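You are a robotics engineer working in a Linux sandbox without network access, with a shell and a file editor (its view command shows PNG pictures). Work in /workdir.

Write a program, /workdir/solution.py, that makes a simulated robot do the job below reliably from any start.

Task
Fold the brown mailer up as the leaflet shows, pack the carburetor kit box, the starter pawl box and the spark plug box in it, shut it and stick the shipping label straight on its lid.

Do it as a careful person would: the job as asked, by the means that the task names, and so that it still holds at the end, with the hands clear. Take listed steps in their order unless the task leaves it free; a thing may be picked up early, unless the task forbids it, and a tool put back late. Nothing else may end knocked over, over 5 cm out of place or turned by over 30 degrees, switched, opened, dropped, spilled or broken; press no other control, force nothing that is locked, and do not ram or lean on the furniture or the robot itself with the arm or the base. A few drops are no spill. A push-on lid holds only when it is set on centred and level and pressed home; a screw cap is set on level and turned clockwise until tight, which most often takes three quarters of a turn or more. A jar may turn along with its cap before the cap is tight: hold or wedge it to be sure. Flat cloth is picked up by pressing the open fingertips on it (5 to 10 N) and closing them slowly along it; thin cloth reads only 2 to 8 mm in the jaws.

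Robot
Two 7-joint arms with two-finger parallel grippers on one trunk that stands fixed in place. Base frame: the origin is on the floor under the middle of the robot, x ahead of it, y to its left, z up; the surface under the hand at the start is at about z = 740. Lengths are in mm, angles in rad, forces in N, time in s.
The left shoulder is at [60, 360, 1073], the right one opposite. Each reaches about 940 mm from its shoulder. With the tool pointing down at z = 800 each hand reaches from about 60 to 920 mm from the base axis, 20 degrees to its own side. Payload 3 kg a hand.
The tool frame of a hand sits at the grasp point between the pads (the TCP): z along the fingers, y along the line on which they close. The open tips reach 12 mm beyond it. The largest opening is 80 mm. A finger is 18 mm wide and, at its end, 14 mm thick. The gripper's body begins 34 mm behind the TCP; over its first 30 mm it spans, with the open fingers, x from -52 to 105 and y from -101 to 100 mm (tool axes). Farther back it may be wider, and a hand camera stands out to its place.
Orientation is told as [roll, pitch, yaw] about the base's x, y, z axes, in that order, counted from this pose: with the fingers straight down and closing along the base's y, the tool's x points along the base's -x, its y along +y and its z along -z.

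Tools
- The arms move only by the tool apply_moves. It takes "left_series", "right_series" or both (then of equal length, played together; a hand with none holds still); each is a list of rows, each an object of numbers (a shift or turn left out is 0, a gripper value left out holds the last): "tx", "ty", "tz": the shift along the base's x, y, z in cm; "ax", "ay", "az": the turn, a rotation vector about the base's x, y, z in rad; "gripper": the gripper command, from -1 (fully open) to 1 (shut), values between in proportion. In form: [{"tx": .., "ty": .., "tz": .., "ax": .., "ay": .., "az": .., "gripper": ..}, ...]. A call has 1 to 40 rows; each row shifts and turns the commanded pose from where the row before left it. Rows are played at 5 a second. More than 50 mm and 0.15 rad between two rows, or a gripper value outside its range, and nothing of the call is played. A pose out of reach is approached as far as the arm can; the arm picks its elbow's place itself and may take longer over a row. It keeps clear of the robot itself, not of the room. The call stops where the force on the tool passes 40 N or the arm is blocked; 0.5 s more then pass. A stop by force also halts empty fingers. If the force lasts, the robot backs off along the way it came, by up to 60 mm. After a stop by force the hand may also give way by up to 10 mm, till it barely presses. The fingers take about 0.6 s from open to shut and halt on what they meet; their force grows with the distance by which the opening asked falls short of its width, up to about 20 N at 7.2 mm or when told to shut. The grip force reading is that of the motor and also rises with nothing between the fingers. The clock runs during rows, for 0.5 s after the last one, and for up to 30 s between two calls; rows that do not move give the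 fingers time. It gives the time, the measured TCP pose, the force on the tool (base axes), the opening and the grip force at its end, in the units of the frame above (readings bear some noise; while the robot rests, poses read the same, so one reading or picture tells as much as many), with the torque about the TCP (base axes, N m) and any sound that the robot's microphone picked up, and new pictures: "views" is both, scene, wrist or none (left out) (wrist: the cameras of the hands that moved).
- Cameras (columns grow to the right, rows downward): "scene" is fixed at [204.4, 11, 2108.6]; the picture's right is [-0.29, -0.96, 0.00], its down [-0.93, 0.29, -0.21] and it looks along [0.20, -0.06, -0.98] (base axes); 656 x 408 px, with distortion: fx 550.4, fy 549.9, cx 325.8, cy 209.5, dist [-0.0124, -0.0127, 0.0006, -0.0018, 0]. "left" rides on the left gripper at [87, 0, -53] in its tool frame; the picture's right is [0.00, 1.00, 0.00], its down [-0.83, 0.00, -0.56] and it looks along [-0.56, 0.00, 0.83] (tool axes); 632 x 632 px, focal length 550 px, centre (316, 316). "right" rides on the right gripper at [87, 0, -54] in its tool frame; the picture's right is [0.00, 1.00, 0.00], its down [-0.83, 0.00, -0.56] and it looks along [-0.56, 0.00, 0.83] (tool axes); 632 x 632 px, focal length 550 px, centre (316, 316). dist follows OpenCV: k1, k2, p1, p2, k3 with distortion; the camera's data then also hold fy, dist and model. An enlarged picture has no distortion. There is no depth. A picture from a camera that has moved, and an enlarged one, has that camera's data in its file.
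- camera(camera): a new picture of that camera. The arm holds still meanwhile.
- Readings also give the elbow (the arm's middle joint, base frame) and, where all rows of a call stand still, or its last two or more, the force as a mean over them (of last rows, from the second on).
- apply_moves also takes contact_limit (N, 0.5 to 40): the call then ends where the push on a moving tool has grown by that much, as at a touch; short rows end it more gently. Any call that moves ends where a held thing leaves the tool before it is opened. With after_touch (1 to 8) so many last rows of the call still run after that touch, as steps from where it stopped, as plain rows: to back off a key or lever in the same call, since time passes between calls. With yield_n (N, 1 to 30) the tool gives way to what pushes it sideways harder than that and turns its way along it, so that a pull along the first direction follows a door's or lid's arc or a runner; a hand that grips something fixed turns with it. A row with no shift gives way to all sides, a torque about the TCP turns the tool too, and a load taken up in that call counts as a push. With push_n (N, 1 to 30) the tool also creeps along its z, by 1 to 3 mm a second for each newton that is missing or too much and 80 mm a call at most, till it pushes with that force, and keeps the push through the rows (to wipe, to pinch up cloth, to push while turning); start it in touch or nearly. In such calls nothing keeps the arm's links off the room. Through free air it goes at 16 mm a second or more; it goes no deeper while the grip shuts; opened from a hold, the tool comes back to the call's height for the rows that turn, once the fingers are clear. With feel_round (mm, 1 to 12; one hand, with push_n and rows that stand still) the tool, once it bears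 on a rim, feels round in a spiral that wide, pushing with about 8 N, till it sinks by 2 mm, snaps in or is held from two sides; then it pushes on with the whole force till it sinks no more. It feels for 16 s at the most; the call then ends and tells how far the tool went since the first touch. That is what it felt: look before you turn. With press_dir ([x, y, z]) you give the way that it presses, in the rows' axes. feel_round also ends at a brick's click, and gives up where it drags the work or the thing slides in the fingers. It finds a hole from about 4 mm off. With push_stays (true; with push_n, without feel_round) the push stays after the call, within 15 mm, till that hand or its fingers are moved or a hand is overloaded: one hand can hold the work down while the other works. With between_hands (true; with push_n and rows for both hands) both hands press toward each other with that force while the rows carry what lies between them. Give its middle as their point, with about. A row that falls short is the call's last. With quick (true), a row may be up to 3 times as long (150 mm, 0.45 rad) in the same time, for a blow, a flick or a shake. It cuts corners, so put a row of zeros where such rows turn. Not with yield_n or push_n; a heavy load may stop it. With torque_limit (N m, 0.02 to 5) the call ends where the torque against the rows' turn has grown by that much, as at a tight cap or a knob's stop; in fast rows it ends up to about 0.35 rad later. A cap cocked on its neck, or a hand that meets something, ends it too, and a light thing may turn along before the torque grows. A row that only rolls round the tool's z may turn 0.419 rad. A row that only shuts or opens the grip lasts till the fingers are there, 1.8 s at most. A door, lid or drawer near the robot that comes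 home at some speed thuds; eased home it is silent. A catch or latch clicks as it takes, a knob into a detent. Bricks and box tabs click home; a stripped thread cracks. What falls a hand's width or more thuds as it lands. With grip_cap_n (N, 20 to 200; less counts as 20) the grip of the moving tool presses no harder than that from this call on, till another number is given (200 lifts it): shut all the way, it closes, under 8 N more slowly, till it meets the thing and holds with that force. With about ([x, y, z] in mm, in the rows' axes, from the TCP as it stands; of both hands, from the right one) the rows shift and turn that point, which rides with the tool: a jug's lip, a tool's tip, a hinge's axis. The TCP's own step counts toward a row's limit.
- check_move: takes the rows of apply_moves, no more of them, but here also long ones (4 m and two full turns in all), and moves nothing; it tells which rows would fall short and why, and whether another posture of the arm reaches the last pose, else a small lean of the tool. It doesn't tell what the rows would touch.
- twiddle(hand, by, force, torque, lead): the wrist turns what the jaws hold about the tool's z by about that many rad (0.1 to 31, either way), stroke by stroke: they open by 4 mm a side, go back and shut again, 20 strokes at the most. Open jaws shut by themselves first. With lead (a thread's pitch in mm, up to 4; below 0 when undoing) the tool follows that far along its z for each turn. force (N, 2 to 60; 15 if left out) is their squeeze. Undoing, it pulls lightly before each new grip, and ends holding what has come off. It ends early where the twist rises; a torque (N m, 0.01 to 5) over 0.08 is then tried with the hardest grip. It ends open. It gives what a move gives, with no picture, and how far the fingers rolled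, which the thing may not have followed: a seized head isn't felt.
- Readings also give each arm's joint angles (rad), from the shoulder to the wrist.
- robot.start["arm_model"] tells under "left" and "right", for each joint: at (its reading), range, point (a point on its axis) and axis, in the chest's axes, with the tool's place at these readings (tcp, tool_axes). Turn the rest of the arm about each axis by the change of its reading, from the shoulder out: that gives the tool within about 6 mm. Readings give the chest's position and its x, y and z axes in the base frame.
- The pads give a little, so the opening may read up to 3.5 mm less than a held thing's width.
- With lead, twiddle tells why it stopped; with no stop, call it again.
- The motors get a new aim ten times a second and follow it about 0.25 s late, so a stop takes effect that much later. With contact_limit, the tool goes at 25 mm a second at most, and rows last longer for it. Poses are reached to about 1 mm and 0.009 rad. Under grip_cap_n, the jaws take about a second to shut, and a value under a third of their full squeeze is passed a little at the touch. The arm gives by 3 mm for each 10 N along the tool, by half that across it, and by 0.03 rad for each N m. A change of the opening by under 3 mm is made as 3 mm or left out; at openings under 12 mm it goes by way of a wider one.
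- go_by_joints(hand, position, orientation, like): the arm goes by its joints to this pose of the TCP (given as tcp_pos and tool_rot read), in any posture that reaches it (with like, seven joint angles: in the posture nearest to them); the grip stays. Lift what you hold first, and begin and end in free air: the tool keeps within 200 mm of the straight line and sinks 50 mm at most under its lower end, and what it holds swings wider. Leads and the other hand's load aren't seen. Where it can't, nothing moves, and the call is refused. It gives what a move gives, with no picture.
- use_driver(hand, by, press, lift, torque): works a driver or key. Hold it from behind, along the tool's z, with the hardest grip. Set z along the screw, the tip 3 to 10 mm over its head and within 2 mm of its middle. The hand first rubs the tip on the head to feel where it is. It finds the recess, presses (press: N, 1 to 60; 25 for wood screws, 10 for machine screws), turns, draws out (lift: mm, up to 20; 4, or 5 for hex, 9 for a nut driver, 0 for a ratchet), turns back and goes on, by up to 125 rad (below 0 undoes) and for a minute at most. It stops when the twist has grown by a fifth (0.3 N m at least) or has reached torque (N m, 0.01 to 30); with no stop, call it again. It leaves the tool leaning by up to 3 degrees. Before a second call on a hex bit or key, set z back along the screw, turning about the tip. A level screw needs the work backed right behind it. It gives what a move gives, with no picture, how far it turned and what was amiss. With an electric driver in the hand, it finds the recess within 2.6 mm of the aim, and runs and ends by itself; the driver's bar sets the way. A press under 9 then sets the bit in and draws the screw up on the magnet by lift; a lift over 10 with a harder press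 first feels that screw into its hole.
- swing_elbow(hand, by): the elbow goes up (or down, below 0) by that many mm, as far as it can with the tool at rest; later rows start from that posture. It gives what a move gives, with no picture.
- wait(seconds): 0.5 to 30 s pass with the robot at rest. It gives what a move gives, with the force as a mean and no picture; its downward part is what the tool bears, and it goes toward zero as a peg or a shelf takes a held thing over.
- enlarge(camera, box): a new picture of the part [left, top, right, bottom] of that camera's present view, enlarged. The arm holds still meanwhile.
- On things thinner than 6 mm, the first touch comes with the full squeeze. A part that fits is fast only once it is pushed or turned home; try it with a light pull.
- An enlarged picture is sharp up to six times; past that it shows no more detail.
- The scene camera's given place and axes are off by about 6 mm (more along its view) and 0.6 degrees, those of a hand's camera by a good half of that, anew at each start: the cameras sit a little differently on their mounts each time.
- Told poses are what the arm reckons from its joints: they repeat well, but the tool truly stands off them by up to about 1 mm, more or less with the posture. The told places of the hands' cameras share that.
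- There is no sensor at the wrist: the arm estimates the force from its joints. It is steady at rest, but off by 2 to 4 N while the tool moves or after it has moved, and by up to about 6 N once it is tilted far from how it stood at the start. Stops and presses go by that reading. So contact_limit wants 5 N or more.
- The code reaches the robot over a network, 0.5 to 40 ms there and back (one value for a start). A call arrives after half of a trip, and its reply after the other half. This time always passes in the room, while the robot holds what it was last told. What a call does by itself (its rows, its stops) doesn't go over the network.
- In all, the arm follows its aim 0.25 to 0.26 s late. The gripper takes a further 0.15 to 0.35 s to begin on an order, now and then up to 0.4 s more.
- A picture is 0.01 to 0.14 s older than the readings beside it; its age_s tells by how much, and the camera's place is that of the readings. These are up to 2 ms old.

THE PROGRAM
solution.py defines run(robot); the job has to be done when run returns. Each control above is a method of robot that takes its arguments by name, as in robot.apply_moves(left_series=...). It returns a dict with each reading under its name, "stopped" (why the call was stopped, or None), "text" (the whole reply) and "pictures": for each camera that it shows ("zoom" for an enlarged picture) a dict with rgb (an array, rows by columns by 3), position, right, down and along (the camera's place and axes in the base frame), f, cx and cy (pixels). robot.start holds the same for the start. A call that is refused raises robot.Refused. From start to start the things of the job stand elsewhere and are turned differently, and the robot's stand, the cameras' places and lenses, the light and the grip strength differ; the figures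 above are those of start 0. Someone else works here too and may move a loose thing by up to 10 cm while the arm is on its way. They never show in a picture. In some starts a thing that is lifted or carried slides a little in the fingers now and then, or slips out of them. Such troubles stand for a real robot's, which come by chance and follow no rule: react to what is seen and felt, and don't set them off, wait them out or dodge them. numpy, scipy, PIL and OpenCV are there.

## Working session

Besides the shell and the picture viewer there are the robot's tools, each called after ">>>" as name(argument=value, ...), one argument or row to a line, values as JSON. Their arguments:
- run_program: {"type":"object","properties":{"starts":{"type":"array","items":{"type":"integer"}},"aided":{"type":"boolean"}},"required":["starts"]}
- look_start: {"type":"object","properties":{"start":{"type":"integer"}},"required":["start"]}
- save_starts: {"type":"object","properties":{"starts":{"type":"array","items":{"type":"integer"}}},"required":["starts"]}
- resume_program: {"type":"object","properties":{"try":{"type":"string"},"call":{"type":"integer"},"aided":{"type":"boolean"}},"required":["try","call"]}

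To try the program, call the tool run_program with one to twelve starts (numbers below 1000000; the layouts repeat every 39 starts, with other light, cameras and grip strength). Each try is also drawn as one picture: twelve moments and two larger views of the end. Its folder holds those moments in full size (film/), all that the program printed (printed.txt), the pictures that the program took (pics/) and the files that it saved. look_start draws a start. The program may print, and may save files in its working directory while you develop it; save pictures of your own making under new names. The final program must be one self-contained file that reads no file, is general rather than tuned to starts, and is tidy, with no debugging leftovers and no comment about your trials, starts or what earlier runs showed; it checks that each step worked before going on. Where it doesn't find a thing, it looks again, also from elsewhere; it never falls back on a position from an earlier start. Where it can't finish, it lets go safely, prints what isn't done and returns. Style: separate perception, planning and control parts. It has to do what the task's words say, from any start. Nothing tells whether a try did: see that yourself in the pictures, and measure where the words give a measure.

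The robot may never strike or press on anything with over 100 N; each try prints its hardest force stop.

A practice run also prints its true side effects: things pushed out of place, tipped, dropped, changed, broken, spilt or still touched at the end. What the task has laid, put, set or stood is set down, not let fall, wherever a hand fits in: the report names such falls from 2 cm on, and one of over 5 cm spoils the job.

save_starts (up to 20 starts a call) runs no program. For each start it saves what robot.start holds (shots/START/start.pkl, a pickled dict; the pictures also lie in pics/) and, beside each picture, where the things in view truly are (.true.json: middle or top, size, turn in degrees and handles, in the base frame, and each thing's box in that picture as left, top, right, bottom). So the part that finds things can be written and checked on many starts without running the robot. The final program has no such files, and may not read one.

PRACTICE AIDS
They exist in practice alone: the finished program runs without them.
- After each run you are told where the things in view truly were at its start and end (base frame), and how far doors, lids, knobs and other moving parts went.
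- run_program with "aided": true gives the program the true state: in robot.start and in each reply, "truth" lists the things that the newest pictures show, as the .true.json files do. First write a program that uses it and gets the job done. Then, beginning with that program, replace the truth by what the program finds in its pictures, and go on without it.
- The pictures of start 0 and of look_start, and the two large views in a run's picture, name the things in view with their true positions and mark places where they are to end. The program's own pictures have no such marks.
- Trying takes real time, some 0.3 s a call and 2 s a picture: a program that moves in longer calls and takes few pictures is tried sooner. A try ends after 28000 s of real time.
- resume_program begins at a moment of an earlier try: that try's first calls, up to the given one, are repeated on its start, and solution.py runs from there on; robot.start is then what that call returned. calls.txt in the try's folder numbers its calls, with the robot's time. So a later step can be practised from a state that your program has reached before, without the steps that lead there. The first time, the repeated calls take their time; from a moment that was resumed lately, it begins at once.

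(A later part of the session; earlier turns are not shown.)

```bash
cd /workdir; sed -n 420,660p src/50_job.py; cat src/90_dev.py
```

```text
        start = on_ear(frame, end, wall, first, 7)
        self.arms.travel(hand, start.drawn_back(130), swivel=55 if end > 0 else 30)
        if end > 0:
            self.press(other, strip_holder(self.frame(other), 0), 12)
        else:
            held = self.pinch(other)
            self.arms.go(other, wall_pinch(held, 0) + -3.5 * Z)
        self.arms.go(hand, *[start.drawn_back(distance) for distance in (95, 60, 36, 20, 9, 0)])
        self.arms.go(hand, *[on_ear(frame, end, wall, angle) for angle in range(0, 151, 15) if angle > first], step=8)
        self.arms.wait(6)
        self.arms.go(hand, *[on_ear(frame, end, wall, angle) for angle in (130, 110, 90, 70)],
                     on_ear(frame, end, wall, 70, 6), step=12)
        self.arms.go(hand, self.arms.aim[hand].drawn_back(65), step=25)
        self.stand_by(hand)
        if end > 0:
            self.arms.lift(other, 130)
        else:
            self.unpinch(other, held)
        self.look({ear: 88, "back wall": min(self.fold("back wall"), 68)})
        self.check(ear, 72)

    def raise_side(self, hand, held):
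        """The other hand tips the mailer, so that a finger gets under the side strip."""
        frame, other = self.frame(hand), OTHER[hand]
        self.arms.move({other: [wall_pinch(held, 0, roll) for roll in (4, 8, 12, 12, 12, 12)],
                        hand: [under_strip(frame, *place) for place in
                               ((250, 110), (250, 100), (250, 90), (250, 80), (242, 65), (224, 65))]}, step=10, turn=4)
        self.arms.move({other: [wall_pinch(held, 0, roll) for roll in (8, 4, 0)],
                        hand: [under_strip(frame, u, 65) for u in (223, 220, 216)]}, turn=2)
        self.arms.go(hand, *[on_side(frame, *key) for key in SIDE_RAISING], step=8)

    def square_back_wall(self, hand):
        """Press on a back ear's top edge, which draws the back wall upright; returns the way to let it go."""
        frame, wall = self.frame(hand), self.fold("back wall")
        self.arms.travel(hand, on_ear_top(frame, wall, 70) + frame.way(0, -25), on_ear_top(frame, wall, 35))
        self.arms.go(hand, on_ear_top(frame, wall, 8), step=9)
        self.arms.bear(hand, 14, push_stays=True)
        offset = self.arms.aim[hand].p - on_ear_top(frame, wall).p
        self.arms.bear(hand, 14, *[on_ear_top(frame, angle) + offset for angle in (*np.linspace(wall, 90, 8)[1:], 90)],
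                       push_stays=True)
        return [on_ear_top(frame, angle, above) + offset for angle, above in ((85, 3), (80, 8), (80, 90))]

    def lock_side(self, hand):
        """Squeeze the doubled wall, and press it down with the palm till its tabs snap in."""
        frame = self.frame(hand)
        self.arms.go(hand, *[round_side(frame, 28.5, width) for width in (19, 15, 12, 12, 0, 0, 0, 0, 0)],
                     step=7, turn=5)
        if not 7 < self.arms.width(hand) < 11.5:
            raise Blocked("the inner wall does not come down")
        self.arms.go(hand, *[round_side(frame, height, 7) for height in (25, 22, 20, 19, 19, 19, 17.5, 17.5)])
        self.arms.go(hand, *[round_side(frame, 17.5, 12)] * 5)
        self.arms.go(hand, *[self.arms.aim[hand].grip(30)] * 4, frame.pose(96, 0, 130, width=30),
                     frame.pose(170, -10, 150, width=30), step=25)

    def roll_side(self, hand):
        other, (outer, top, inner) = OTHER[hand], [f"{hand} {part}" for part in STRIP]
        first = self.fold(f"{other} inner wall") < 45
        self.bring_to(self.places.sides)
        self.arms.travel(hand, under_strip(self.frame(hand), 255, 135))
        held = self.pinch(other)
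        self.look()
        self.raise_side(hand, held)
        if first:
            self.arms.go(hand, *[on_side(self.frame(hand), *key) for key in SIDE_CREASING], step=10)
            self.unpinch(other, held)
            letting_go = self.square_back_wall(other)
            self.look({"back wall": 91, outer: 39, top: 2, inner: 2})
        self.arms.go(hand, *[on_side(self.frame(hand), *key) for key in (SIDE_RAISING[-1], *SIDE_OVER_EARS)],
                     step=7, turn=5)
        if first:
            self.arms.go(other, *letting_go, step=20)
        self.arms.go(hand, *[on_side(self.frame(hand), *key) for key in SIDE_DOWN], step=5, turn=5)
        self.lock_side(hand)
        if not first:
            self.unpinch(other, held)
        self.stand_by(hand, other)
        self.look({"back wall": 85, outer: 90, top: 90, inner: 90})
        if self.fold(top) + self.fold(inner) < 168:
            raise Failed("the inner wall has not locked")

    # ---- the lid

    def pinch_flap(self, hand, outward):
        frame = self.frame(hand)
        pinch = functools.partial(flap_pinch, frame, outward, Lid.of(self.mailer), self.fold("tuck flap"))
        self.arms.travel(hand, pinch(100, 50) + frame.way(90, -30), pinch(85, 50), swivel=40)
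        self.confirm()
        self.arms.go(hand, pinch(30, 50), step=15)
        self.arms.go(hand, *[pinch(30, width) for width in (20, 20, 0, 0, 0, 0, 0)])
        if not 1.5 < self.arms.width(hand) < 4.5:
            raise Failed("the fingers missed the tuck flap")

    def release_flap(self, hand):
        opened = self.arms.aim[hand].grip(40)
        self.arms.go(hand, *[opened] * 4, opened.drawn_back(60), step=20)
        self.arms.go(hand, opened.drawn_back(70) + self.frame(hand).way(130, -20))

    def fold_wing(self, hand):
        self.stand_by(*HANDS)
        self.bring_to(self.places.packing)
        wing, frame, lid = f"{hand} lid wing", self.frame(hand), Lid.of(self.mailer)
        first = self.fold(wing) - 18
        self.pinch_flap(OTHER[hand], 15)
        self.arms.travel(hand, on_wing(frame, lid, first, 90) + frame.way(40, -20), on_wing(frame, lid, first, 60),
                         swivel=62)
        self.arms.go(hand, on_wing(frame, lid, first), step=15)
        self.arms.go(hand, *[on_wing(frame, lid, angle) for angle in range(0, 151, 15) if angle > first], step=9)
        self.arms.wait(5)
        self.arms.go(hand, *[on_wing(frame, lid, angle) for angle in (130, 110, 90, 75)],
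                     on_wing(frame, lid, 75, 70), step=14)
        self.arms.go(hand, self.arms.aim[hand] + frame.way(110, -60))
        self.stand_by(hand)
        self.release_flap(OTHER[hand])
        self.stand_by(OTHER[hand])
        self.look({wing: 90, "lid": self.fold("lid"), "tuck flap": self.fold("tuck flap")})
        self.check(wing, 80)

    def hold_rim(self, hand):
        frame = self.frame(hand)
        self.arms.travel(hand, rim_holder(frame, 120) + frame.way(20, -10), swivel=40)
        self.confirm()
        self.arms.go(hand, rim_holder(frame, 80), step=9)
        self.arms.hold_down(hand, 18, 8)

    def fold_flap(self):
        hand, holder = lid_hands(self.mailer)
        frame, lid, first = self.frame(hand), Lid.of(self.mailer), self.fold("tuck flap")
        self.hold_rim(holder)
        self.pinch_flap(hand, -10)
        pinch = functools.partial(flap_pinch, frame, -10, radius=30, width=0)
        self.arms.go(hand, *[pinch(lid.at(np.interp(flap - first, (0, 50), (lid.slope, 47))), flap)
                             for flap in range(10, 111, 10) if flap > first])
        self.arms.wait(4)
        self.arms.go(hand, *[pinch(lid.at(slope), flap) for slope, flap in ((49, 100), (52, 85), (56, 68))])
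        opened = self.arms.aim[hand].grip(36)
        self.arms.go(hand, *[opened] * 4, opened.drawn_back(55), step=20)
        self.look({"lid": 56 - lid.wall, "tuck flap": 65})
        self.check("tuck flap", 45)

    def shut_lid(self):
        hand, holder = lid_hands(self.mailer)
        frame, lid, flap = self.frame(hand), Lid.of(self.mailer), self.fold("tuck flap")
        if self.arms.force(holder)[2] < 9:
            self.hold_rim(holder)
        self.arms.travel(hand, peg(frame, lid.at(85), flap, 25, 60), peg(frame, lid, flap, 25, 45),
                         peg(frame, lid, flap, 25, 20), swivel=40)
        self.arms.go(hand, *[peg(frame, lid.at(lid.slope + turned), angle, loose) for turned, angle, loose in
                             ((0, flap, 25), (4, 85, 16), (10, 100, 8), (18, 112, 2))], step=8)
        self.arms.go(hand, *[peg(frame, lid.at(slope), 112) for slope in (100, 110, 120, 130, 140, 150, 155, 160)],
                     step=9)
        pegged = self.arms.aim[hand]
        _, v, z = frame.local(pegged.p + pegged.axes @ vec(0, -SIDE[hand] * pegged.width / 2, TIP))
        self.arms.go(hand, on_lid(frame, v - 3, z - 3, 24), on_lid(frame, -28, 80, 10), on_lid(frame, -32, 72), step=4)
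        self.arms.go(hand, on_lid(frame, -32, 65), step=2)
        self.arms.go(hand, on_lid(frame, -32, 140), step=20)
        self.arms.lift(holder, 80)
        self.stand_by(*HANDS)
        self.look({"back wall": 90, "lid": 90, "tuck flap": 90})
        if Lid.of(self.mailer).slope < 176:
            raise Failed("the lid stays open")

    # ---- the label

    def pick_label(self):
        """Take the label by the end that overhangs the feeder; returns how it is held."""
        self.arms.travel("right", viewing_pose("right", self.label.origin[:2], 90, 230))
        frame = self.label = self.search(find_label, [self.eyes.take("right"), self.eyes.take("scene")], "right")
        nip = plan_nip(self.arms.kinematics["right"], frame)
        v, z = -50 + 14 * sin(nip.lean), -14 * cos(nip.lean) - 3
        width = (4 - z) / sin(nip.lean)
        self.arms.travel("right", nip.pose(frame, -45, 110, width), ready_for=nip.pose(frame, -40, -13))
        self.eyes.take("right"), self.eyes.close_up(frame.origin[None], 110)
        self.arms.go("right", nip.pose(frame, v - 22, z + 30, width), nip.pose(frame, v - 22, z, width), step=20)
        self.arms.go("right", nip.pose(frame, v, z, width), step=6)
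        self.arms.go("right", nip.pose(frame, v, z + 9, width), nip.pose(frame, v, z + 14, width / 2),
                     *[nip.pose(frame, v + 2, z + 18)] * 4, step=5)
        self.arms.go("right", *[nip.pose(frame, *place) for place in ((-30, 30), (-15, 70), (-5, 130))], step=12)
        return nip

    def press_label(self, frame):
        """Dab the label down from its middle outward."""
        self.arms.travel("right", frame.pose(0, 0, 60, width=28))
        for v in (0, 14, 28, 41, -14, -28, -41):
            self.arms.go("right", self.arms.aim["right"] + 12 * Z, frame.pose(0, v, 9, width=28), step=15)
            self.arms.bear("right", 7)
        self.arms.lift("right", 90)

    def stick_label(self):
        nip = self.pick_label()
        frame = Frame(self.mailer.frame.point(20, 2), self.mailer.yaw, height=TABLE + RIM + 1)
        hovering = nip.pose(frame, -4, 140)
        upright = [self.arms.aim["right"].toward(hovering, share)._replace(lean=vec(0, 0)) for share in (0.4, 0.85)]
        self.arms.travel("right", *upright, hovering, ready_for=nip.pose(frame, -32, 14))
        self.look()
        self.arms.travel("left", label_lookout(frame))
        self.look()
        self.arms.go("right", *[nip.pose(frame, *place) for place in ((-4, 75), (-14, 50))], step=8)
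        self.look()
        self.arms.go("right", nip.pose(frame, -32, 14), step=8)
        self.look()
        self.arms.go("right", *[nip.pose(frame, -32, 14, 16)] * 4, nip.pose(frame, -64, 16, 16),
                     nip.pose(frame, -94, 40, 16), step=7)
        self.arms.lift("right", 90)
        self.look()
        self.stand_by("left")
        self.press_label(frame)
        self.stand_by("right")
        self.look()


def carry_out(job, steps):
    """Do the steps in turn, each with a few attempts; returns those that are not done."""
    for index, step in enumerate(steps):
        for attempt in range(ATTEMPTS):
            try:
                if attempt and job.mailer:
                    job.look_again(step.creases)
                step.action()
                break
            except Failed as failure:
                print(f"Trying to {step.name}: {failure}")
                job.back_off(isinstance(failure, Blocked))
        else:
            return steps[index:]
    return []


def run(robot):
    job = Job(robot)
    undone = carry_out(job, job.steps())
    print("Not done: " + "; ".join(step.name for step in undone) if undone else "The job is done.")


# ---- development shim
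import pickle, base64, zlib, traceback, sys, time
np.set_printoptions(precision=1, suppress=True, linewidth=220)
def short(n): return n.replace('left ','L').replace('right ','R').replace(' wall','').replace('wall ','').replace('front ear','fe').replace('back ear','be').replace('lid wing','wg').replace(' flap','')
class Tap:
    def __init__(s, robot, n=0, T=None):
        s.r = robot; s.n = n; s.Refused = robot.Refused; s.start = dict(robot.start); s.T = T or {}; s.trace = []; s.log = open('log.txt', 'w'); s.note('start', robot.start)
    def say(s, *a): print(f'#{s.n} {s.clock:.0f}s', *a, file=s.log, flush=True)
    def note(s, name, r, kw={}):
        s.clock = r.get('clock', getattr(s, '__dict__').get('clock', 0)); f = sys._getframe(2); L = []
        while f:
            if isinstance(f.f_locals.get('self'), Workplace): L.append(f'{f.f_code.co_name}:{f.f_lineno}')
            f = f.f_back
        now = {t['name'].replace('brown mailer ', ''): {**t, 'n': s.n} for t in r.get('truth') or []}; s.T.update(now)
        notes = [l[:120] for l in r.get('text', '').split('\n') if l.startswith('heard') or 'out of reach' in l] + ([f"STOP {r['stopped'][:150]}"] if r.get('stopped') else [])
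        s.trace.append(dict(n=s.n, call=name, at=L, truth=now, notes=notes, hands=[h for h in HANDS if h + '_series' in kw or kw.get('hand') == h], **{k: v for k, v in r.items() if k.startswith(('left', 'right', 'clock'))}))
        if notes: s.say(L[:1], *notes)
        return r
    def __getattr__(s, name):
        def f(**kw):
            s.n += 1
            try: return s.note(name, getattr(s.r, name)(**kw), kw)
            except s.Refused as e: s.say('REFUSED', name, kw.get('hand'), np.array(kw.get('position', 0)), str(e)[:160]); raise
        return f
def true_mailer(T, old=None):
    m = T['brown mailer']; folds = dict(old.folds) if old else dict.fromkeys(CREASES, 0.)
    folds.update({k: T[k]['now'] for k in CREASES if k in T})
    M = Mailer(*m['centre'][:2], m['yaw'], folds); new = [k for k in CREASES if k in T and T[k].get('n') == m.get('n')]
    def res(v):
        pl = Mailer(*v, folds).placements(); r = [v[0] - M.x, v[1] - M.y, v[2] - M.yaw]
        for k in new:
            R, t = pl[k]; a = np.array(T[k]['axis']); d = R[:, :2] @ PANELS[k].pivot + t - T[k]['pivot']; w = R[:, :2] @ PANELS[k].axis
            if PANELS[k].parent == 'base' or max(abs(f) for f in folds.values()) < 2:
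                r += list(np.cross(a, w)[2:] * 100)
                mid = np.array(PANELS[k].pivot, float)
                if k.startswith(('left','right')): mid[1] = {'ont ear': -94, 'ack ear': 94, 'id wing': 184}.get(k[-7:], 0)
                r += [np.cross(R[:, :2] @ mid + t - T[k]['pivot'], w)[2]]
        return r
    return Mailer(*least_squares(res, M[:3]).x, folds)

def describe(m): return f'{m.x:.1f} {m.y:.1f} {m.yaw:.1f} ' + ' '.join(f'{short(k)}={v:.0f}' for k, v in m.folds.items() if abs(v) > 1.5)
class DevEyes(Eyes):
    def _view(s, camera, picture):
        v = super()._view(camera, picture)
        v.raw = (camera, {**picture, 'rgb': cv2.imencode('.jpg', picture['rgb'][..., ::-1], [1, 97, cv2.IMWRITE_JPEG_SAMPLING_FACTOR, cv2.IMWRITE_JPEG_SAMPLING_FACTOR_444])[1]}, v.mount, robot_spheres(s.arms))
        s.shots.append((s.arms.robot.n, v.raw)); return v
real_track = track_mailer
def run(robot):
    global track_mailer
    now = robot.start if 'left_tcp_pos' in robot.start else robot.wait(seconds=0.5)
    state = min(STATES, key=lambda st: np.linalg.norm(vec(*st['tcp']) - now['left_tcp_pos']) + np.linalg.norm(vec(*st['tcp2']) - now['right_tcp_pos']) + abs(st['clock'] - now['clock']) / 10 * (st['clock'] > 0)) if now['clock'] > 1 else None
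    tap = Tap(robot, *((state['n'] + (now is not robot.start), state['T']) if state else ()))
    if state: tap.start.update({**now, **state['start']})
    job = Job(tap); job.eyes = eyes = DevEyes(job.arms); eyes.shots = []; looks = []; states = []
    if state:
        job.mailer = Mailer(*state['mailer']); job.edge = state['edge']; job.label = Frame(*state['label'], height=FEEDER_TOP); job.places = state['places'] and WorkPlaces(*state['places'])
        job.boxes = {k: Box(*b) for k, b in state['boxes'].items()}; eyes.errors, eyes.tones = state['errors'], state['tones']
        job.arms.aim = {h: Pose(*p) for h, p in state['aim'].items()}; eyes.take('scene')
    def track(views, expected, worked, *more):
        T = {k: t for k, t in tap.T.items() if t['n'] >= tap.n - len(views) + 1}
        true = true_mailer({'brown mailer': tap.T['brown mailer'], **T}, expected) if T else None
        seen = None if TRUTH == 2 else real_track(views, expected, worked, *more)
        looks.append(dict(n=tap.n, step=step, by=sys._getframe(1).f_code.co_name, views=[v.raw for v in views], expected=tuple(expected), worked=worked, true=true and tuple(true), listed=list(T), errors=dict(eyes.errors), tones=dict(eyes.tones)))
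        if sys._getframe(1).f_code.co_name != 'confirm' or TRUTH < 2: tap.say('true' if true else 'seen', describe(true or seen) if true or seen else None, *(['| miss', vec(*seen[:3]) - true[:3], {short(k): round(seen.folds[k] - true.folds[k]) for k in CREASES if k in T and abs(seen.folds[k] - true.folds[k]) > 3}] if seen and true else ['| LOST'] if TRUTH < 2 and not seen else []))
        return true if TRUTH and true else seen
    track_mailer = track
    def wrapped(i, name, f):
        def g():
            nonlocal step
            step = i; tap.say(f'--- {i} {name}'); m = job
            if i: states.append(dict(step=i, n=tap.n, clock=tap.clock, tcp=m.arms.readings['left_tcp_pos'], tcp2=m.arms.readings['right_tcp_pos'], T=dict(tap.T), start={k: tap.start[k] for k in ('arm_model', 'chest position')}, mailer=tuple(m.mailer), edge=m.edge, label=(m.label.origin, m.label.yaw), places=m.places and tuple(m.places), boxes={k: tuple(b) for k, b in m.boxes.items()}, errors=eyes.errors, tones=eyes.tones, aim={h: tuple(p) for h, p in m.arms.aim.items()}))
            try: f()
            except Failed as e: tap.say('FAILED', e); raise
        return g
    step = 0; steps = [st._replace(action=wrapped(i, st.name, st.action)) for i, st in enumerate(job.steps())][state['step'] if state else 0:UNTIL]
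    try: print('undone', [st.name for st in carry_out(job, steps)][:1], f'{tap.clock:.0f}s')
    except Exception: print(traceback.format_exc()[-600:])
    pickle.dump(dict(trace=tap.trace, looks=looks, shots=eyes.shots, errors=eyes.errors, tones=eyes.tones, edge=job.edge), open('dump.pkl', 'wb')); pickle.dump(states, open('states.pkl', 'wb'))
```

```bash
cd /workdir; cat src/30_planning.py
```

```text
# ======================================================================================
# Planning
# ======================================================================================

TABLE_FRAME = Frame((0, 0), -90)         # the mailer is worked on with its front toward the robot
FREE_DEPTH = 465                         # the blank keeps to this much of the table
LEAFLET_DEPTH = 522                      # the leaflet stands behind this much of it
MIDDLE = vec(0, 60)                      # the flat blank's centre of weight
FOOTPRINT_CELL = 4.0


def rest_pose(hand):
    return TABLE_FRAME.of(hand).pose(390, 510, 230, 90, width=80)


def viewing_pose(hand, target, turn, height=260):
    """A pose within easy reach from which the hand's camera sees the table round a point."""
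    ahead = 0.67 * (height + 66) - 100
    pose = Frame(target, -90).of(hand).pose(20 + ahead * sin(turn), -ahead * cos(turn), height, turn, width=80)
    outward = np.clip(-SIDE[hand] * pose.p[1], -40, 440)
    return pose._replace(p=vec(np.clip(pose.p[0], 420 + max(outward - 200, 0) / 3, 700),
                               -SIDE[hand] * outward, pose.p[2]))


def standby_pose(hand, mailer, width):
    """Beside the mailer and above the feeder, with the camera on the mailer."""
    outward = 250 - SIDE[hand] * mailer.y
    x = max(mailer.x, 60 + np.sqrt(max(430 ** 2 - (340 - outward) ** 2, 0)))
    return TABLE_FRAME.of(hand).pose(outward, x, 175, 90, (6, 0), width)


def leanest(hand, pose_at, lean):
    """The pose for the greatest lean, up to the given one, that the arm can reach."""
    while lean > 0 and slack(hand, pose_at(lean)) < 14:
        lean = max(0, lean - 1)
    return pose_at(lean)


# ---- sliding the flat blank


def footprint_map():
    """The distance from the flat blank's outline, negative inside, on a grid round its middle."""
    mask = np.zeros((200, 200), np.uint8)
    for panel in PANELS.values():
        cv2.fillConvexPoly(mask, np.round((panel.outline - MIDDLE) / FOOTPRINT_CELL + 100).astype(np.int32), 1)
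    outside, inside = (cv2.distanceTransform(image, cv2.DIST_L2, 5) for image in (1 - mask, mask))
    return (outside - inside).T * FOOTPRINT_CELL


FOOTPRINT = footprint_map()
BLANK_HULL = cv2.convexHull(np.concatenate([panel.outline for panel in PANELS.values()])
                            .astype(np.float32))[:, 0] - MIDDLE


def place_of(mailer):
    """A place of the blank is the x and y of its middle, and its yaw."""
    return vec(*mailer.frame.point(*MIDDLE)[:2], mailer.yaw)


def blank_at(place):
    return Mailer.flat(*Frame(place, place[2]).point(*-MIDDLE)[:2], wrap(place[2], -90))


def carried(places, points):
    """Points given from the blank's middle, in the base frame for each place."""
    c, s = cos(places[..., 2:]), sin(places[..., 2:])
    u, v = points.T
    return places[..., :1] + c * u - s * v, places[..., 1:2] + s * u + c * v


def footprint_distance(u, v):
    return FOOTPRINT[tuple(np.clip(axis / FOOTPRINT_CELL + 100.5, 0, 199).astype(int) for axis in (u, v))]


def clearance(places, outline):
    """The gap between the flat blank at each place and a small outline on the table."""
    points = np.concatenate([np.linspace(start, end, 4, endpoint=False)
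                             for start, end in zip(outline, np.roll(outline, -1, 0))])
    c, s = cos(places[..., 2:]), sin(places[..., 2:])
    x, y = points[:, 0] - places[..., :1], points[:, 1] - places[..., 1:2]
    return footprint_distance(c * x + s * y, c * y - s * x).min(-1)


def polygon_distance(x, y, outline):
    """A lower bound of the distance of points from a convex outline; negative inside."""
    gaps = []
    for start, end in zip(outline, np.roll(outline, -1, 0)):
        normal = unit((end - start)[::-1] * (1, -1))
        normal *= np.sign(normal @ (start - outline.mean(0)))
        gaps.append((x - start[0]) * normal[0] + (y - start[1]) * normal[1])
    return np.max(gaps, 0)


def panel_depth(points):
    """How far points, given from the blank's middle, lie within their panels."""
    return -np.min([polygon_distance(*(points + MIDDLE).T, panel.outline) for panel in PANELS.values()], 0)


def outline_gap(one, other):
    """A lower bound of the gap between two convex outlines; negative where they overlap."""
    def rim(outline):
        return np.linspace(outline, np.roll(outline, -1, 0), 8, endpoint=False).reshape(-1, 2).T

    return min(polygon_distance(*rim(one), other).min(), polygon_distance(*rim(other), one).min())


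class WorkPlaces(NamedTuple):
    """The mailer's x and y for the front wall, for the back wall, for the sides, and from the packing on."""

    front: tuple
    back: tuple
    sides: tuple
    packing: tuple

    @property
    def swept(self):
        stops = [place_of(Mailer.flat(*place, -90)) for place in self[:3]]
        return np.r_[np.linspace(*stops[:2], 3), np.linspace(*stops[1:], 6)]

    def gap(self, box):
        """How far a box is from where the mailer will go, and from the room that the left hand needs."""
        room = (Frame(self.back, -90).outline(rectangle(-225, 0, 255, 305)),
                Frame(self.packing, -90).outline(rectangle(-215, 215, -110, 260)))
        return min(clearance(self.swept, box.outline).min(), *(outline_gap(box.outline, area) for area in room))


def plan_work_places(edge, feeder, present_y):
    """The front wall has to overhang the table, and the right hand needs room beside the feeder."""
    back = np.clip(430, edge + 70, edge + 100)
    least_y = max(np.clip(present_y, -50, 0), np.interp(back, (430, 520), (-50, 60)))
    packing_y = np.interp(edge, (370, 450), (-40, 40))
    options = []
    for y, farther, aside in itertools.product(np.arange(least_y, least_y + 240, 20), range(0, 161, 20), (0, 30, 60)):
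        x = back + farther
        cramped = 360 - np.hypot(x - 145, 234 - abs(y + aside))
        places = WorkPlaces((edge + 100, y), (back, y), (x, y + aside),
                            (min(x, max(edge + 70, 440)), np.clip(packing_y, y + aside - 110, y + aside)))
        options.append((y + aside + farther / 3 + 10 * max(cramped, 0) + 10 * max(x - 520, 0), places))
    for _, places in sorted(options):
        room = [Frame(places.sides, -90).outline(area)
                for area in (rectangle(0, 326, -110, 150), rectangle(0, 405, -22, 22))]
        if min(clearance(places.swept, feeder).min(), *(outline_gap(area, feeder) for area in room)) > 14:
            return places
    raise Failed("there is no room to work beside the label feeder")


def boxes_in_the_way(paths, work, boxes):
    """For each box and each path, whether it would be run into, there or later on."""
    return np.array([(clearance(paths, box.outline).min(-1) < 14) | (work.gap(box) < 22) for box in boxes])


def plan_slide(start, work, edge, feeder, boxes):
    """Places that take the blank to the table's edge, round the feeder and round most boxes."""
    goal = place_of(Mailer.flat(*work.front, -90))
    shortest = wrap(goal[2] - start[2])
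    turns = [shortest] + [shortest - 360 * np.sign(shortest)] * int(abs(shortest) > 110)
    shares = [(0, 1), (0, 0), (1, 1), (0, 0.5), (0.5, 1), (0.5, 0.5)]
    stations = [(start[:2] + goal[:2]) / 2, start[:2],
                *itertools.product(np.arange(edge + 60, edge + 320, 25), np.arange(-240, 280, 25))]
    corners = np.array([[start, (*station, start[2] + turn * early), (*station, start[2] + turn * late),
                         (*goal[:2], start[2] + turn)]
                        for turn in turns for early, late in shares for station in stations])

    def sampled(corners, counts):
        return np.concatenate([np.linspace(corners[..., leg, :], corners[..., leg + 1, :], count + 1, axis=-2)[..., 1:, :]
                               for leg, count in enumerate(counts)], -2)

    paths = sampled(corners, (8, 4 + int(max(map(abs, turns)) / 14), 8))
    reach, present = carried(paths, BLANK_HULL)[0], carried(start, BLANK_HULL)[0]
    trespass = np.max([min(16, clearance(start, feeder) - 2) - clearance(paths, feeder),
                       reach.max(-1) - max(edge + FREE_DEPTH, present.max() + 3),
                       min(180, present.min() - 3) - reach.min(-1),
                       min(edge + 50, start[0] - 3) - paths[..., 0]], 0).max(-1)
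    legs = np.linalg.norm(np.diff(corners, axis=1) * (1, 1, 2.5), axis=2)
    best = np.argmin(legs.sum(1) + 100 * np.maximum(trespass, 0) + 300 * boxes_in_the_way(paths, work, boxes).sum(0))
    return np.r_[[start], sampled(corners[best], np.ceil(legs[best] / 12).astype(int))]


@functools.cache
def stroke_grasps():
    """Pairs of points well within panels of the blank, each with the way from its first to its second."""
    grasps = [(vec(u, v) + np.outer((-half, half), (cos(angle), sin(angle))), angle)
              for u, v, half, angle in itertools.product(range(-60, 61, 15), range(-60, 61, 15), (115, 130),
                                                         range(0, 360, 15))]
    depths = panel_depth(np.concatenate([points for points, _ in grasps])).reshape(-1, 2).min(1)
    return list(itertools.compress(grasps, depths > 19))


def plan_stroke(path, edge, feeder):
    """Two points of the blank to press on, and for how many places of the path they serve."""
    best = (-1, -np.inf, None)
    for points, angle in stroke_grasps():
        skew = wrap(path[:, 2] + angle + 90)
        x, y = carried(path, points)
        hand = np.array([(0, -100), (0, -50), (0, 0), (0, 50), (0, 100), (55, 0), (105, 0)])
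        right = carried(np.c_[x[:, 1], y[:, 1], skew - 90], hand)
        fits = ((abs(skew) < 46) & (x.min(1) > max(edge + 18, 300)) & (x.max(1) < min(edge + 400, 790))
                & (y[:, 0] > -130) & (y[:, 1] < 130) & (polygon_distance(*right, feeder).min(1) > 34))
        count = int(np.argmin(np.r_[fits, False]))
        merit = -np.linalg.norm(points.mean(0)) - abs(skew[:max(count, 1)]).max()
        if (count, merit) > best[:2]:
            best = (count, merit, (points, angle))
    return best[0], best[2]


def pressing_poses(place, grasp, height):
    """Both hands on their points of the blank."""
    points, angle = grasp
    yaw = wrap(place[2] + angle, -90)
    return {hand: Frame((x, y), yaw).of(hand).pose(0, 0, height, 90)
            for hand, x, y in zip(HANDS, *carried(place, points))}


# ---- the small boxes


def plan_parking(box, others, path, work, edge):
    """The nearest free spot for a box, out of the way; None if there is none."""
    spots = [box._replace(x=x, y=y) for x in np.arange(edge + 70, min(edge + 390, 790), 20)
             for y in np.arange(160, 561, 20) if np.hypot(x - 60, y - 360) > 380]
    for spot in sorted(spots, key=lambda spot: np.hypot(spot.x - box.x, spot.y - box.y)):
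        if (all(outline_gap(spot.outline, other.outline) > 40 for other in others)
                and min(clearance(path, spot.outline).min(), work.gap(spot)) > 38):
            return spot
    return None


def box_grasp(hand, box, above, opening):
    """The fingers round the top of a box, `above` higher and `opening` wider than it."""
    shoulder = vec(60, -360 * SIDE[hand], box.floor)
    facing = bearing(box.x - shoulder[0], box.y - shoulder[1]) + 15 * SIDE[hand]
    frame = Frame((box.x, box.y), wrap(box.yaw, facing, 180) - 90, height=box.floor)
    inward = unit(frame.local(shoulder)[:2])
    height, width = box.size[2] - 10, box.size[1] + opening
    return leanest(hand, lambda upright: frame.pose(0, 0, height, 0, inward * (20 - upright), width), 20) + above * Z


def overreach(box, edge):
    """How far the hand round a box would reach into the leaflet's place."""
    return box.x + 102 * abs(sin(box.yaw)) + 20 * abs(cos(box.yaw)) - edge - LEAFLET_DEPTH


def plan_drawing(box, outlines, edge):
    """Where to draw a box so that the hand gets round it."""
    nearer = overreach(box, edge) + 20
    spots = [box._replace(x=box.x - nearer, y=box.y + nearer * aside) for aside in (0, 0.6, -0.6, 1.3, -1.3)]
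    return max(spots, key=lambda spot: min(30, *(outline_gap(spot.outline, outline) for outline in outlines)))


def box_lookout(hand, box, edge):
    return box_grasp(hand, box._replace(yaw=0) if overreach(box, edge) > 0 else box, 125, 16)


def round_the_lid(hand, mailer, start, end):
    """The way from one pose to another that keeps to the side of the open mailer."""
    beside = -SIDE[hand] * max(265 - SIDE[hand] * mailer.y, *(-SIDE[hand] * pose.p[1] for pose in (start, end)))
    if max(start.p[0], end.p[0]) < mailer.x + 30:
        return [end]
    return [pose._replace(p=vec(max(pose.p[0], 440), beside, pose.p[2])) for pose in (start, end)] + [end]


# where the boxes go: across the mailer, lean of the hand, height of the fingertips
PACKING = {"carburetor kit box": (-40, 12, 16.5),
           "starter pawl box": (44, -12, 15.5),
           "spark plug box": (4, 0, 25.5)}


def packing_pose(frame, name, above, width):
    u, lean, height = PACKING[name]
    return frame.pose(u, 4, height + above, 0, (lean, 0), width)


# ---- the front and back walls; `end` is -1 for the front one and 1 for the back one


def behind(frame, end, distance, height, lean, up=0, width=14):
    """Fingers side by side outside a wall, their leading edge (`up` from the tips) at a place."""
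    return frame.pose(0, end * distance, height, 180, (0, end * lean), width, (-9 * end, 0, TIP - up))


def under_front_wall(frame, angle):
    """The free edge of the front wall rides on the sides of the fingers."""
    return behind(frame, -1, WALL_CREASE + 64.1 * cos(angle), 64.1 * sin(angle), np.interp(angle, (0, 18), (28, 33)),
                  np.interp(angle, (0, 52), (13, 9)))


def on_wall(frame, end, angle):
    """The fingertips push on the outside of a wall."""
    lean = np.interp(angle, (55, 120), (35, 44)) if end < 0 else np.interp(angle, (125, 145), (40, 38))
    off = CARD / 2 + max(0, 18 * sin(lean + angle - 180))
    return behind(frame, end, WALL_CREASE + 56 * cos(angle) + off * sin(angle),
                  CARD / 2 + 56 * sin(angle) - off * cos(angle), lean)


def wall_pinch(frame, width, roll=0, height=36):
    """The fingers round the front wall; `roll` tips the mailer about its side crease under this hand."""
    return frame.pose(SIDE_CREASE - 33 * cos(roll) + height * sin(roll), -WALL_CREASE - height * sin(5),
                      33 * sin(roll) + height * cos(roll), 90, (17 + roll, -5), width)


def tipping_blank(frame, pinch, angle):
    """The right hand's pinch with the blank tipped onto its far right corner."""
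    pivot, turn = frame.point(142, 219), rotation(frame.way(-0.55, 0.83), angle)
    return Pose.from_axes("right", pivot + turn @ (pinch.p - pivot), turn @ pinch.axes, pinch.width)


def scoop(frame, u, height):
    """The outer pad of the open left hand, slanted like a shovel, beside the tuck flap."""
    return frame.pose(u, 277, height, 180, (38, 0), 80, (0, 40, TIP))


def scoop_swing(frame, angle):
    """The pad carries the tuck flap round the back crease, and gets behind it on the way."""
    radius = np.interp(angle, (10, 55, 75, 105), (211, 213, 204, 199))
    u = np.interp(angle, (55, 80), (82, 62))
    sideways = np.interp(angle, (11, 25, 60, 90), (38, 48, 48, 25))
    return leanest("left", lambda away: frame.pose(
        u, WALL_CREASE + radius * cos(angle), CARD / 2 + radius * sin(angle), 180, (sideways, away), 80,
        (-9, 40, TIP - np.interp(angle, (11, 25, 60, 90), (28, 25, 25, 12)))), np.interp(angle, (25, 60), (0, 32)))


def behind_flap(frame, angle):
    return leanest("left", lambda lean: behind(frame, 1, WALL_CREASE + 212 * cos(angle), 212 * sin(angle), lean), 35)


def way_behind_lid(frame, folds):
    """Down behind the half-raised lid to the foot of the back wall."""
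    wall, lid = folds["back wall"], folds["back wall"] + folds["lid"]
    hinge = vec(WALL_CREASE + WALL * cos(wall), WALL * sin(wall))
    up, out = vec(cos(lid), sin(lid)), vec(sin(lid), -cos(lid))
    gap = np.interp(lid, (38, 52), (85, 55))
    foot = (30 - hinge[1] + gap * up[0]) / up[1]
    return [leanest("left", lambda lean: behind(frame, 1, *hinge + along * up + away * out, lean), 35)
            for along, away in ((152, 62), (97, 60), (foot, gap))]


# ---- the ears


def on_ear(frame, end, wall, angle, gap=0):
    """A finger on the outside of an ear, for the angles of its wall and of the ear itself."""
    up, inward = vec(0, end * cos(wall), sin(wall)), vec(0, -end * sin(wall), cos(wall))
    along, outside = cos(angle) * X + sin(angle) * inward, sin(angle) * X - cos(angle) * inward
    touch = (vec(EAR_CREASE, end * WALL_CREASE, CARD / 2) + (34 - 38 * cos(wall) * sin(angle)) * up
             + np.interp(angle, (90, 130), (41, 47)) * along + (CARD / 2 + gap) * outside)
    if end < 0:
        turn = np.interp(angle, (60, 150), (0, -18))
        half = FINGER * abs(sin(angle - turn)) + 9 * abs(cos(angle - turn))
        return frame.pose(*(touch + half * outside)[:2], 35, turn)
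    lean, swing = np.interp(angle, (0, 30, 60, 100, 150), (30, 19, 11, 9, 14)), np.clip(angle, 0, 90)
    return frame.pose(*(touch - (touch[2] - 35) * np.radians(lean) * along)[:2], 35, 90 - swing,
                      lean * vec(cos(swing), -sin(swing)), 80, (np.interp(angle, (85, 100), (0, -9)), -40, TIP))


def strip_holder(frame, height):
    return frame.pose(185, 0, height, 90, (18, 0), 80)


def on_ear_top(frame, wall, above=0):
    """A fingertip on the top edge of a folded back ear, for the angle of the back wall."""
    return frame.pose(96.5, WALL_CREASE + 60.3 * cos(wall) - 33 * sin(wall) - 2,
                      CARD / 2 + 60.3 * sin(wall) + 33 * cos(wall) + above, 0, (0, -8), 80, (0, 46.6, TIP))


# ---- the side walls


def under_strip(frame, u, height):
    return frame.pose(u, 0, height, 0, (20, 0), 36, (0, 18 + FINGER, TIP - 16))


def on_side(frame, outer, top, inner, radius, lean, width=None, sink=0):
    """The inner finger on the inner wall, `radius` from its crease, for the strip's three angles.

    Without a width, the other finger backs the outer wall.
    """
    def way(angle):
        return vec(cos(angle), sin(angle))

    slope = outer + top + inner
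    crease = vec(SIDE_CREASE, CARD / 2) + 65 * way(outer) + 6.5 * way(outer + top)
    if slope < 90 - lean:
        touch, face, up = crease + 61.8 * way(slope), FINGER, 61.8 - radius
    else:
        touch, face, up = crease + radius * way(slope) + CARD / 2 * way(slope - 90), FINGER * (slope < 180 - lean), 0
    if width is None:
        width = (101.9 + touch[1] * cos(outer) - touch[0]) / cos(lean)
    return frame.pose(touch[0], 0, touch[1] - sink, 0, (lean, 0), width, (0, width / 2 + face, TIP - up))


# arguments of on_side
SIDE_RAISING = ((35, 8, 7, 46, 20, 36), (45, 13, 12, 46, 20, 36))
SIDE_CREASING = ((60, 15, 15, 44, 18, 36), (80, 20, 15, 42, 12, 36), (60, 13, 12, 44, 18, 36),
                 (40, 9, 9, 46, 20, 36), (32, 6, 6, 46, 20, 36))
SIDE_OVER_EARS = ((60, 20, 15, 44, 20, 42), (75, 30, 15, 42, 22, 49), (85, 44, 14, 40, 24, 49),
                  (88, 57, 15, 40, 24, 49), (89.5, 64, 16, 40, 24))
SIDE_DOWN = ((89.5, 80, 16, 40, 24), (89.5, 90, 26, 40, 19), (89.5, 94, 38, 40, 13), (89.5, 95, 52, 40, 6),
             (89.5, 94, 65, 41, 0))


def round_side(frame, height, width):
    """The fingers round a doubled side wall."""
    return frame.pose(100.9 - max(width, 9.3) / 2, 0, height, width=width)


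# ---- the lid


def lid_hands(mailer):
    """The hand that works the lid, which must not be cramped, and the one that holds the rim."""
    return HANDS if np.hypot(mailer.x - 60, mailer.y - 360) > 490 else HANDS[::-1]


class Lid:
    """The lid's hinge, its way up from there, its inward normal and its flap's crease."""

    def __init__(self, wall, slope):
        self.wall, self.slope = wall, slope
        self.hinge = vec(0, WALL_CREASE + WALL * cos(wall), CARD / 2 + WALL * sin(wall))
        self.up, self.inward = vec(0, cos(slope), sin(slope)), vec(0, -sin(slope), cos(slope))
        self.crease = self.hinge + LID * self.up

    @classmethod
    def of(cls, mailer):
        return cls(mailer.folds["back wall"], mailer.folds["back wall"] + mailer.folds["lid"])

    def at(self, slope):
        return Lid(self.wall, slope)


def flap_pinch(frame, outward, lid, flap, radius, width):
    """The fingers round the tuck flap, `radius` from its crease, with the hand slanted `outward`."""
    way = vec(0, cos(lid.slope + flap), sin(lid.slope + flap))
    return frame.aimed(lid.crease + radius * way + 45 * X, -way * cos(outward) - X * sin(outward),
                       (0, -way[2], way[1]), width)


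def on_wing(frame, lid, angle, back=0):
    """A finger on the outside of a lid wing."""
    def ways(angle):
        return cos(angle) * X + sin(angle) * lid.inward, sin(angle) * X - cos(angle) * lid.inward

    (along, outside), (hand_along, hand_outside) = ways(angle), ways(np.clip(angle, 0, 90))
    lean = np.interp(angle, (0, 90, 150), (18, 28, 52))
    fingers = -cos(lean) * lid.up - sin(lean) * hand_along
    touch = (lid.hinge + WING_CREASE * X + 72 * lid.up + np.interp(angle, (90, 130), (41, 46)) * along
             + CARD / 2 * outside)
    return frame.aimed(touch - back * fingers, fingers, -hand_outside, 30,
                       (np.interp(angle, (85, 100), (0, -9)), -15, TIP))


def rim_holder(frame, height):
    return frame.pose(95.5, -5, height, 90, (22, 0), 60, (-9, 0, TIP))


def peg(frame, lid, flap, loose=0, back=0):
    """One fingertip on the tuck flap and one on the lid, which keeps the flap folded."""
    def pose(rake):
        spread = 180 - flap - rake
        way = vec(0, cos(lid.slope + flap), sin(lid.slope + flap))
        fingers = vec(0, cos(lid.slope + 180 - rake), sin(lid.slope + 180 - rake))
        width = 34 * sin(spread) + max(0, 34 * cos(spread)) * np.tan(np.radians(rake)) + 3.4 + loose
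        touch = lid.crease + 34 * way + CARD / 2 * vec(0, way[2], -way[1]) + 15 * X
        touch -= (back + max(0, -FINGER * np.tan(np.radians(90 - spread)))) * fingers
        return frame.aimed(touch, fingers, (0, fingers[2], -fingers[1]), width, (0, width / 2, TIP))

    best = np.interp(lid.slope, (55, 90, 120, 160), (0, 18, 33, 38))
    return leanest(frame.hand, lambda spare: pose(best - 15 + spare), 15)


def on_lid(frame, v, height, lean=0):
    """The back fingertip on the lid."""
    return frame.pose(15, v, height, 90, (0, -lean), 56, (0, -28, TIP))


# ---- the label


class Nip(NamedTuple):
    """How the right hand holds the label: its lean toward the free end, and its skew in the pads' plane."""

    lean: float
    skew: float

    def pose(self, frame, v, height, width=0):
        """The pose with the tip of the lower pad at a place in the label's frame."""
        up = vec(0, -sin(self.lean), cos(self.lean))
        return frame.aimed((0, v, height), -cos(self.skew) * up - sin(self.skew) * X, (0, -up[2], up[1]),
                           width, (0, width / 2, TIP))


def plan_nip(arm, label):
    """The way of holding the label that keeps the arm's joints well within their ranges."""
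    def merit(nip):
        joints = arm.posture(nip.pose(label, -40, -13), 45)
        raised = nip.pose(label, -20, 120)
        return (min(arm.ease(joints, nip.pose(label, -40, -13)), arm.ease(arm.reach(joints, raised), raised), 0.22)
                - abs(nip.lean - 45) / 200 - abs(nip.skew) / 250)

    return max((Nip(lean, skew) for lean in (45, 38) for skew in (0, -20, 20)), key=merit)


def label_lookout(frame):
    """The left camera beyond the hanging label, facing its printed side."""
    return frame.of("left").pose(110, 110, 150, 135, width=80)
```

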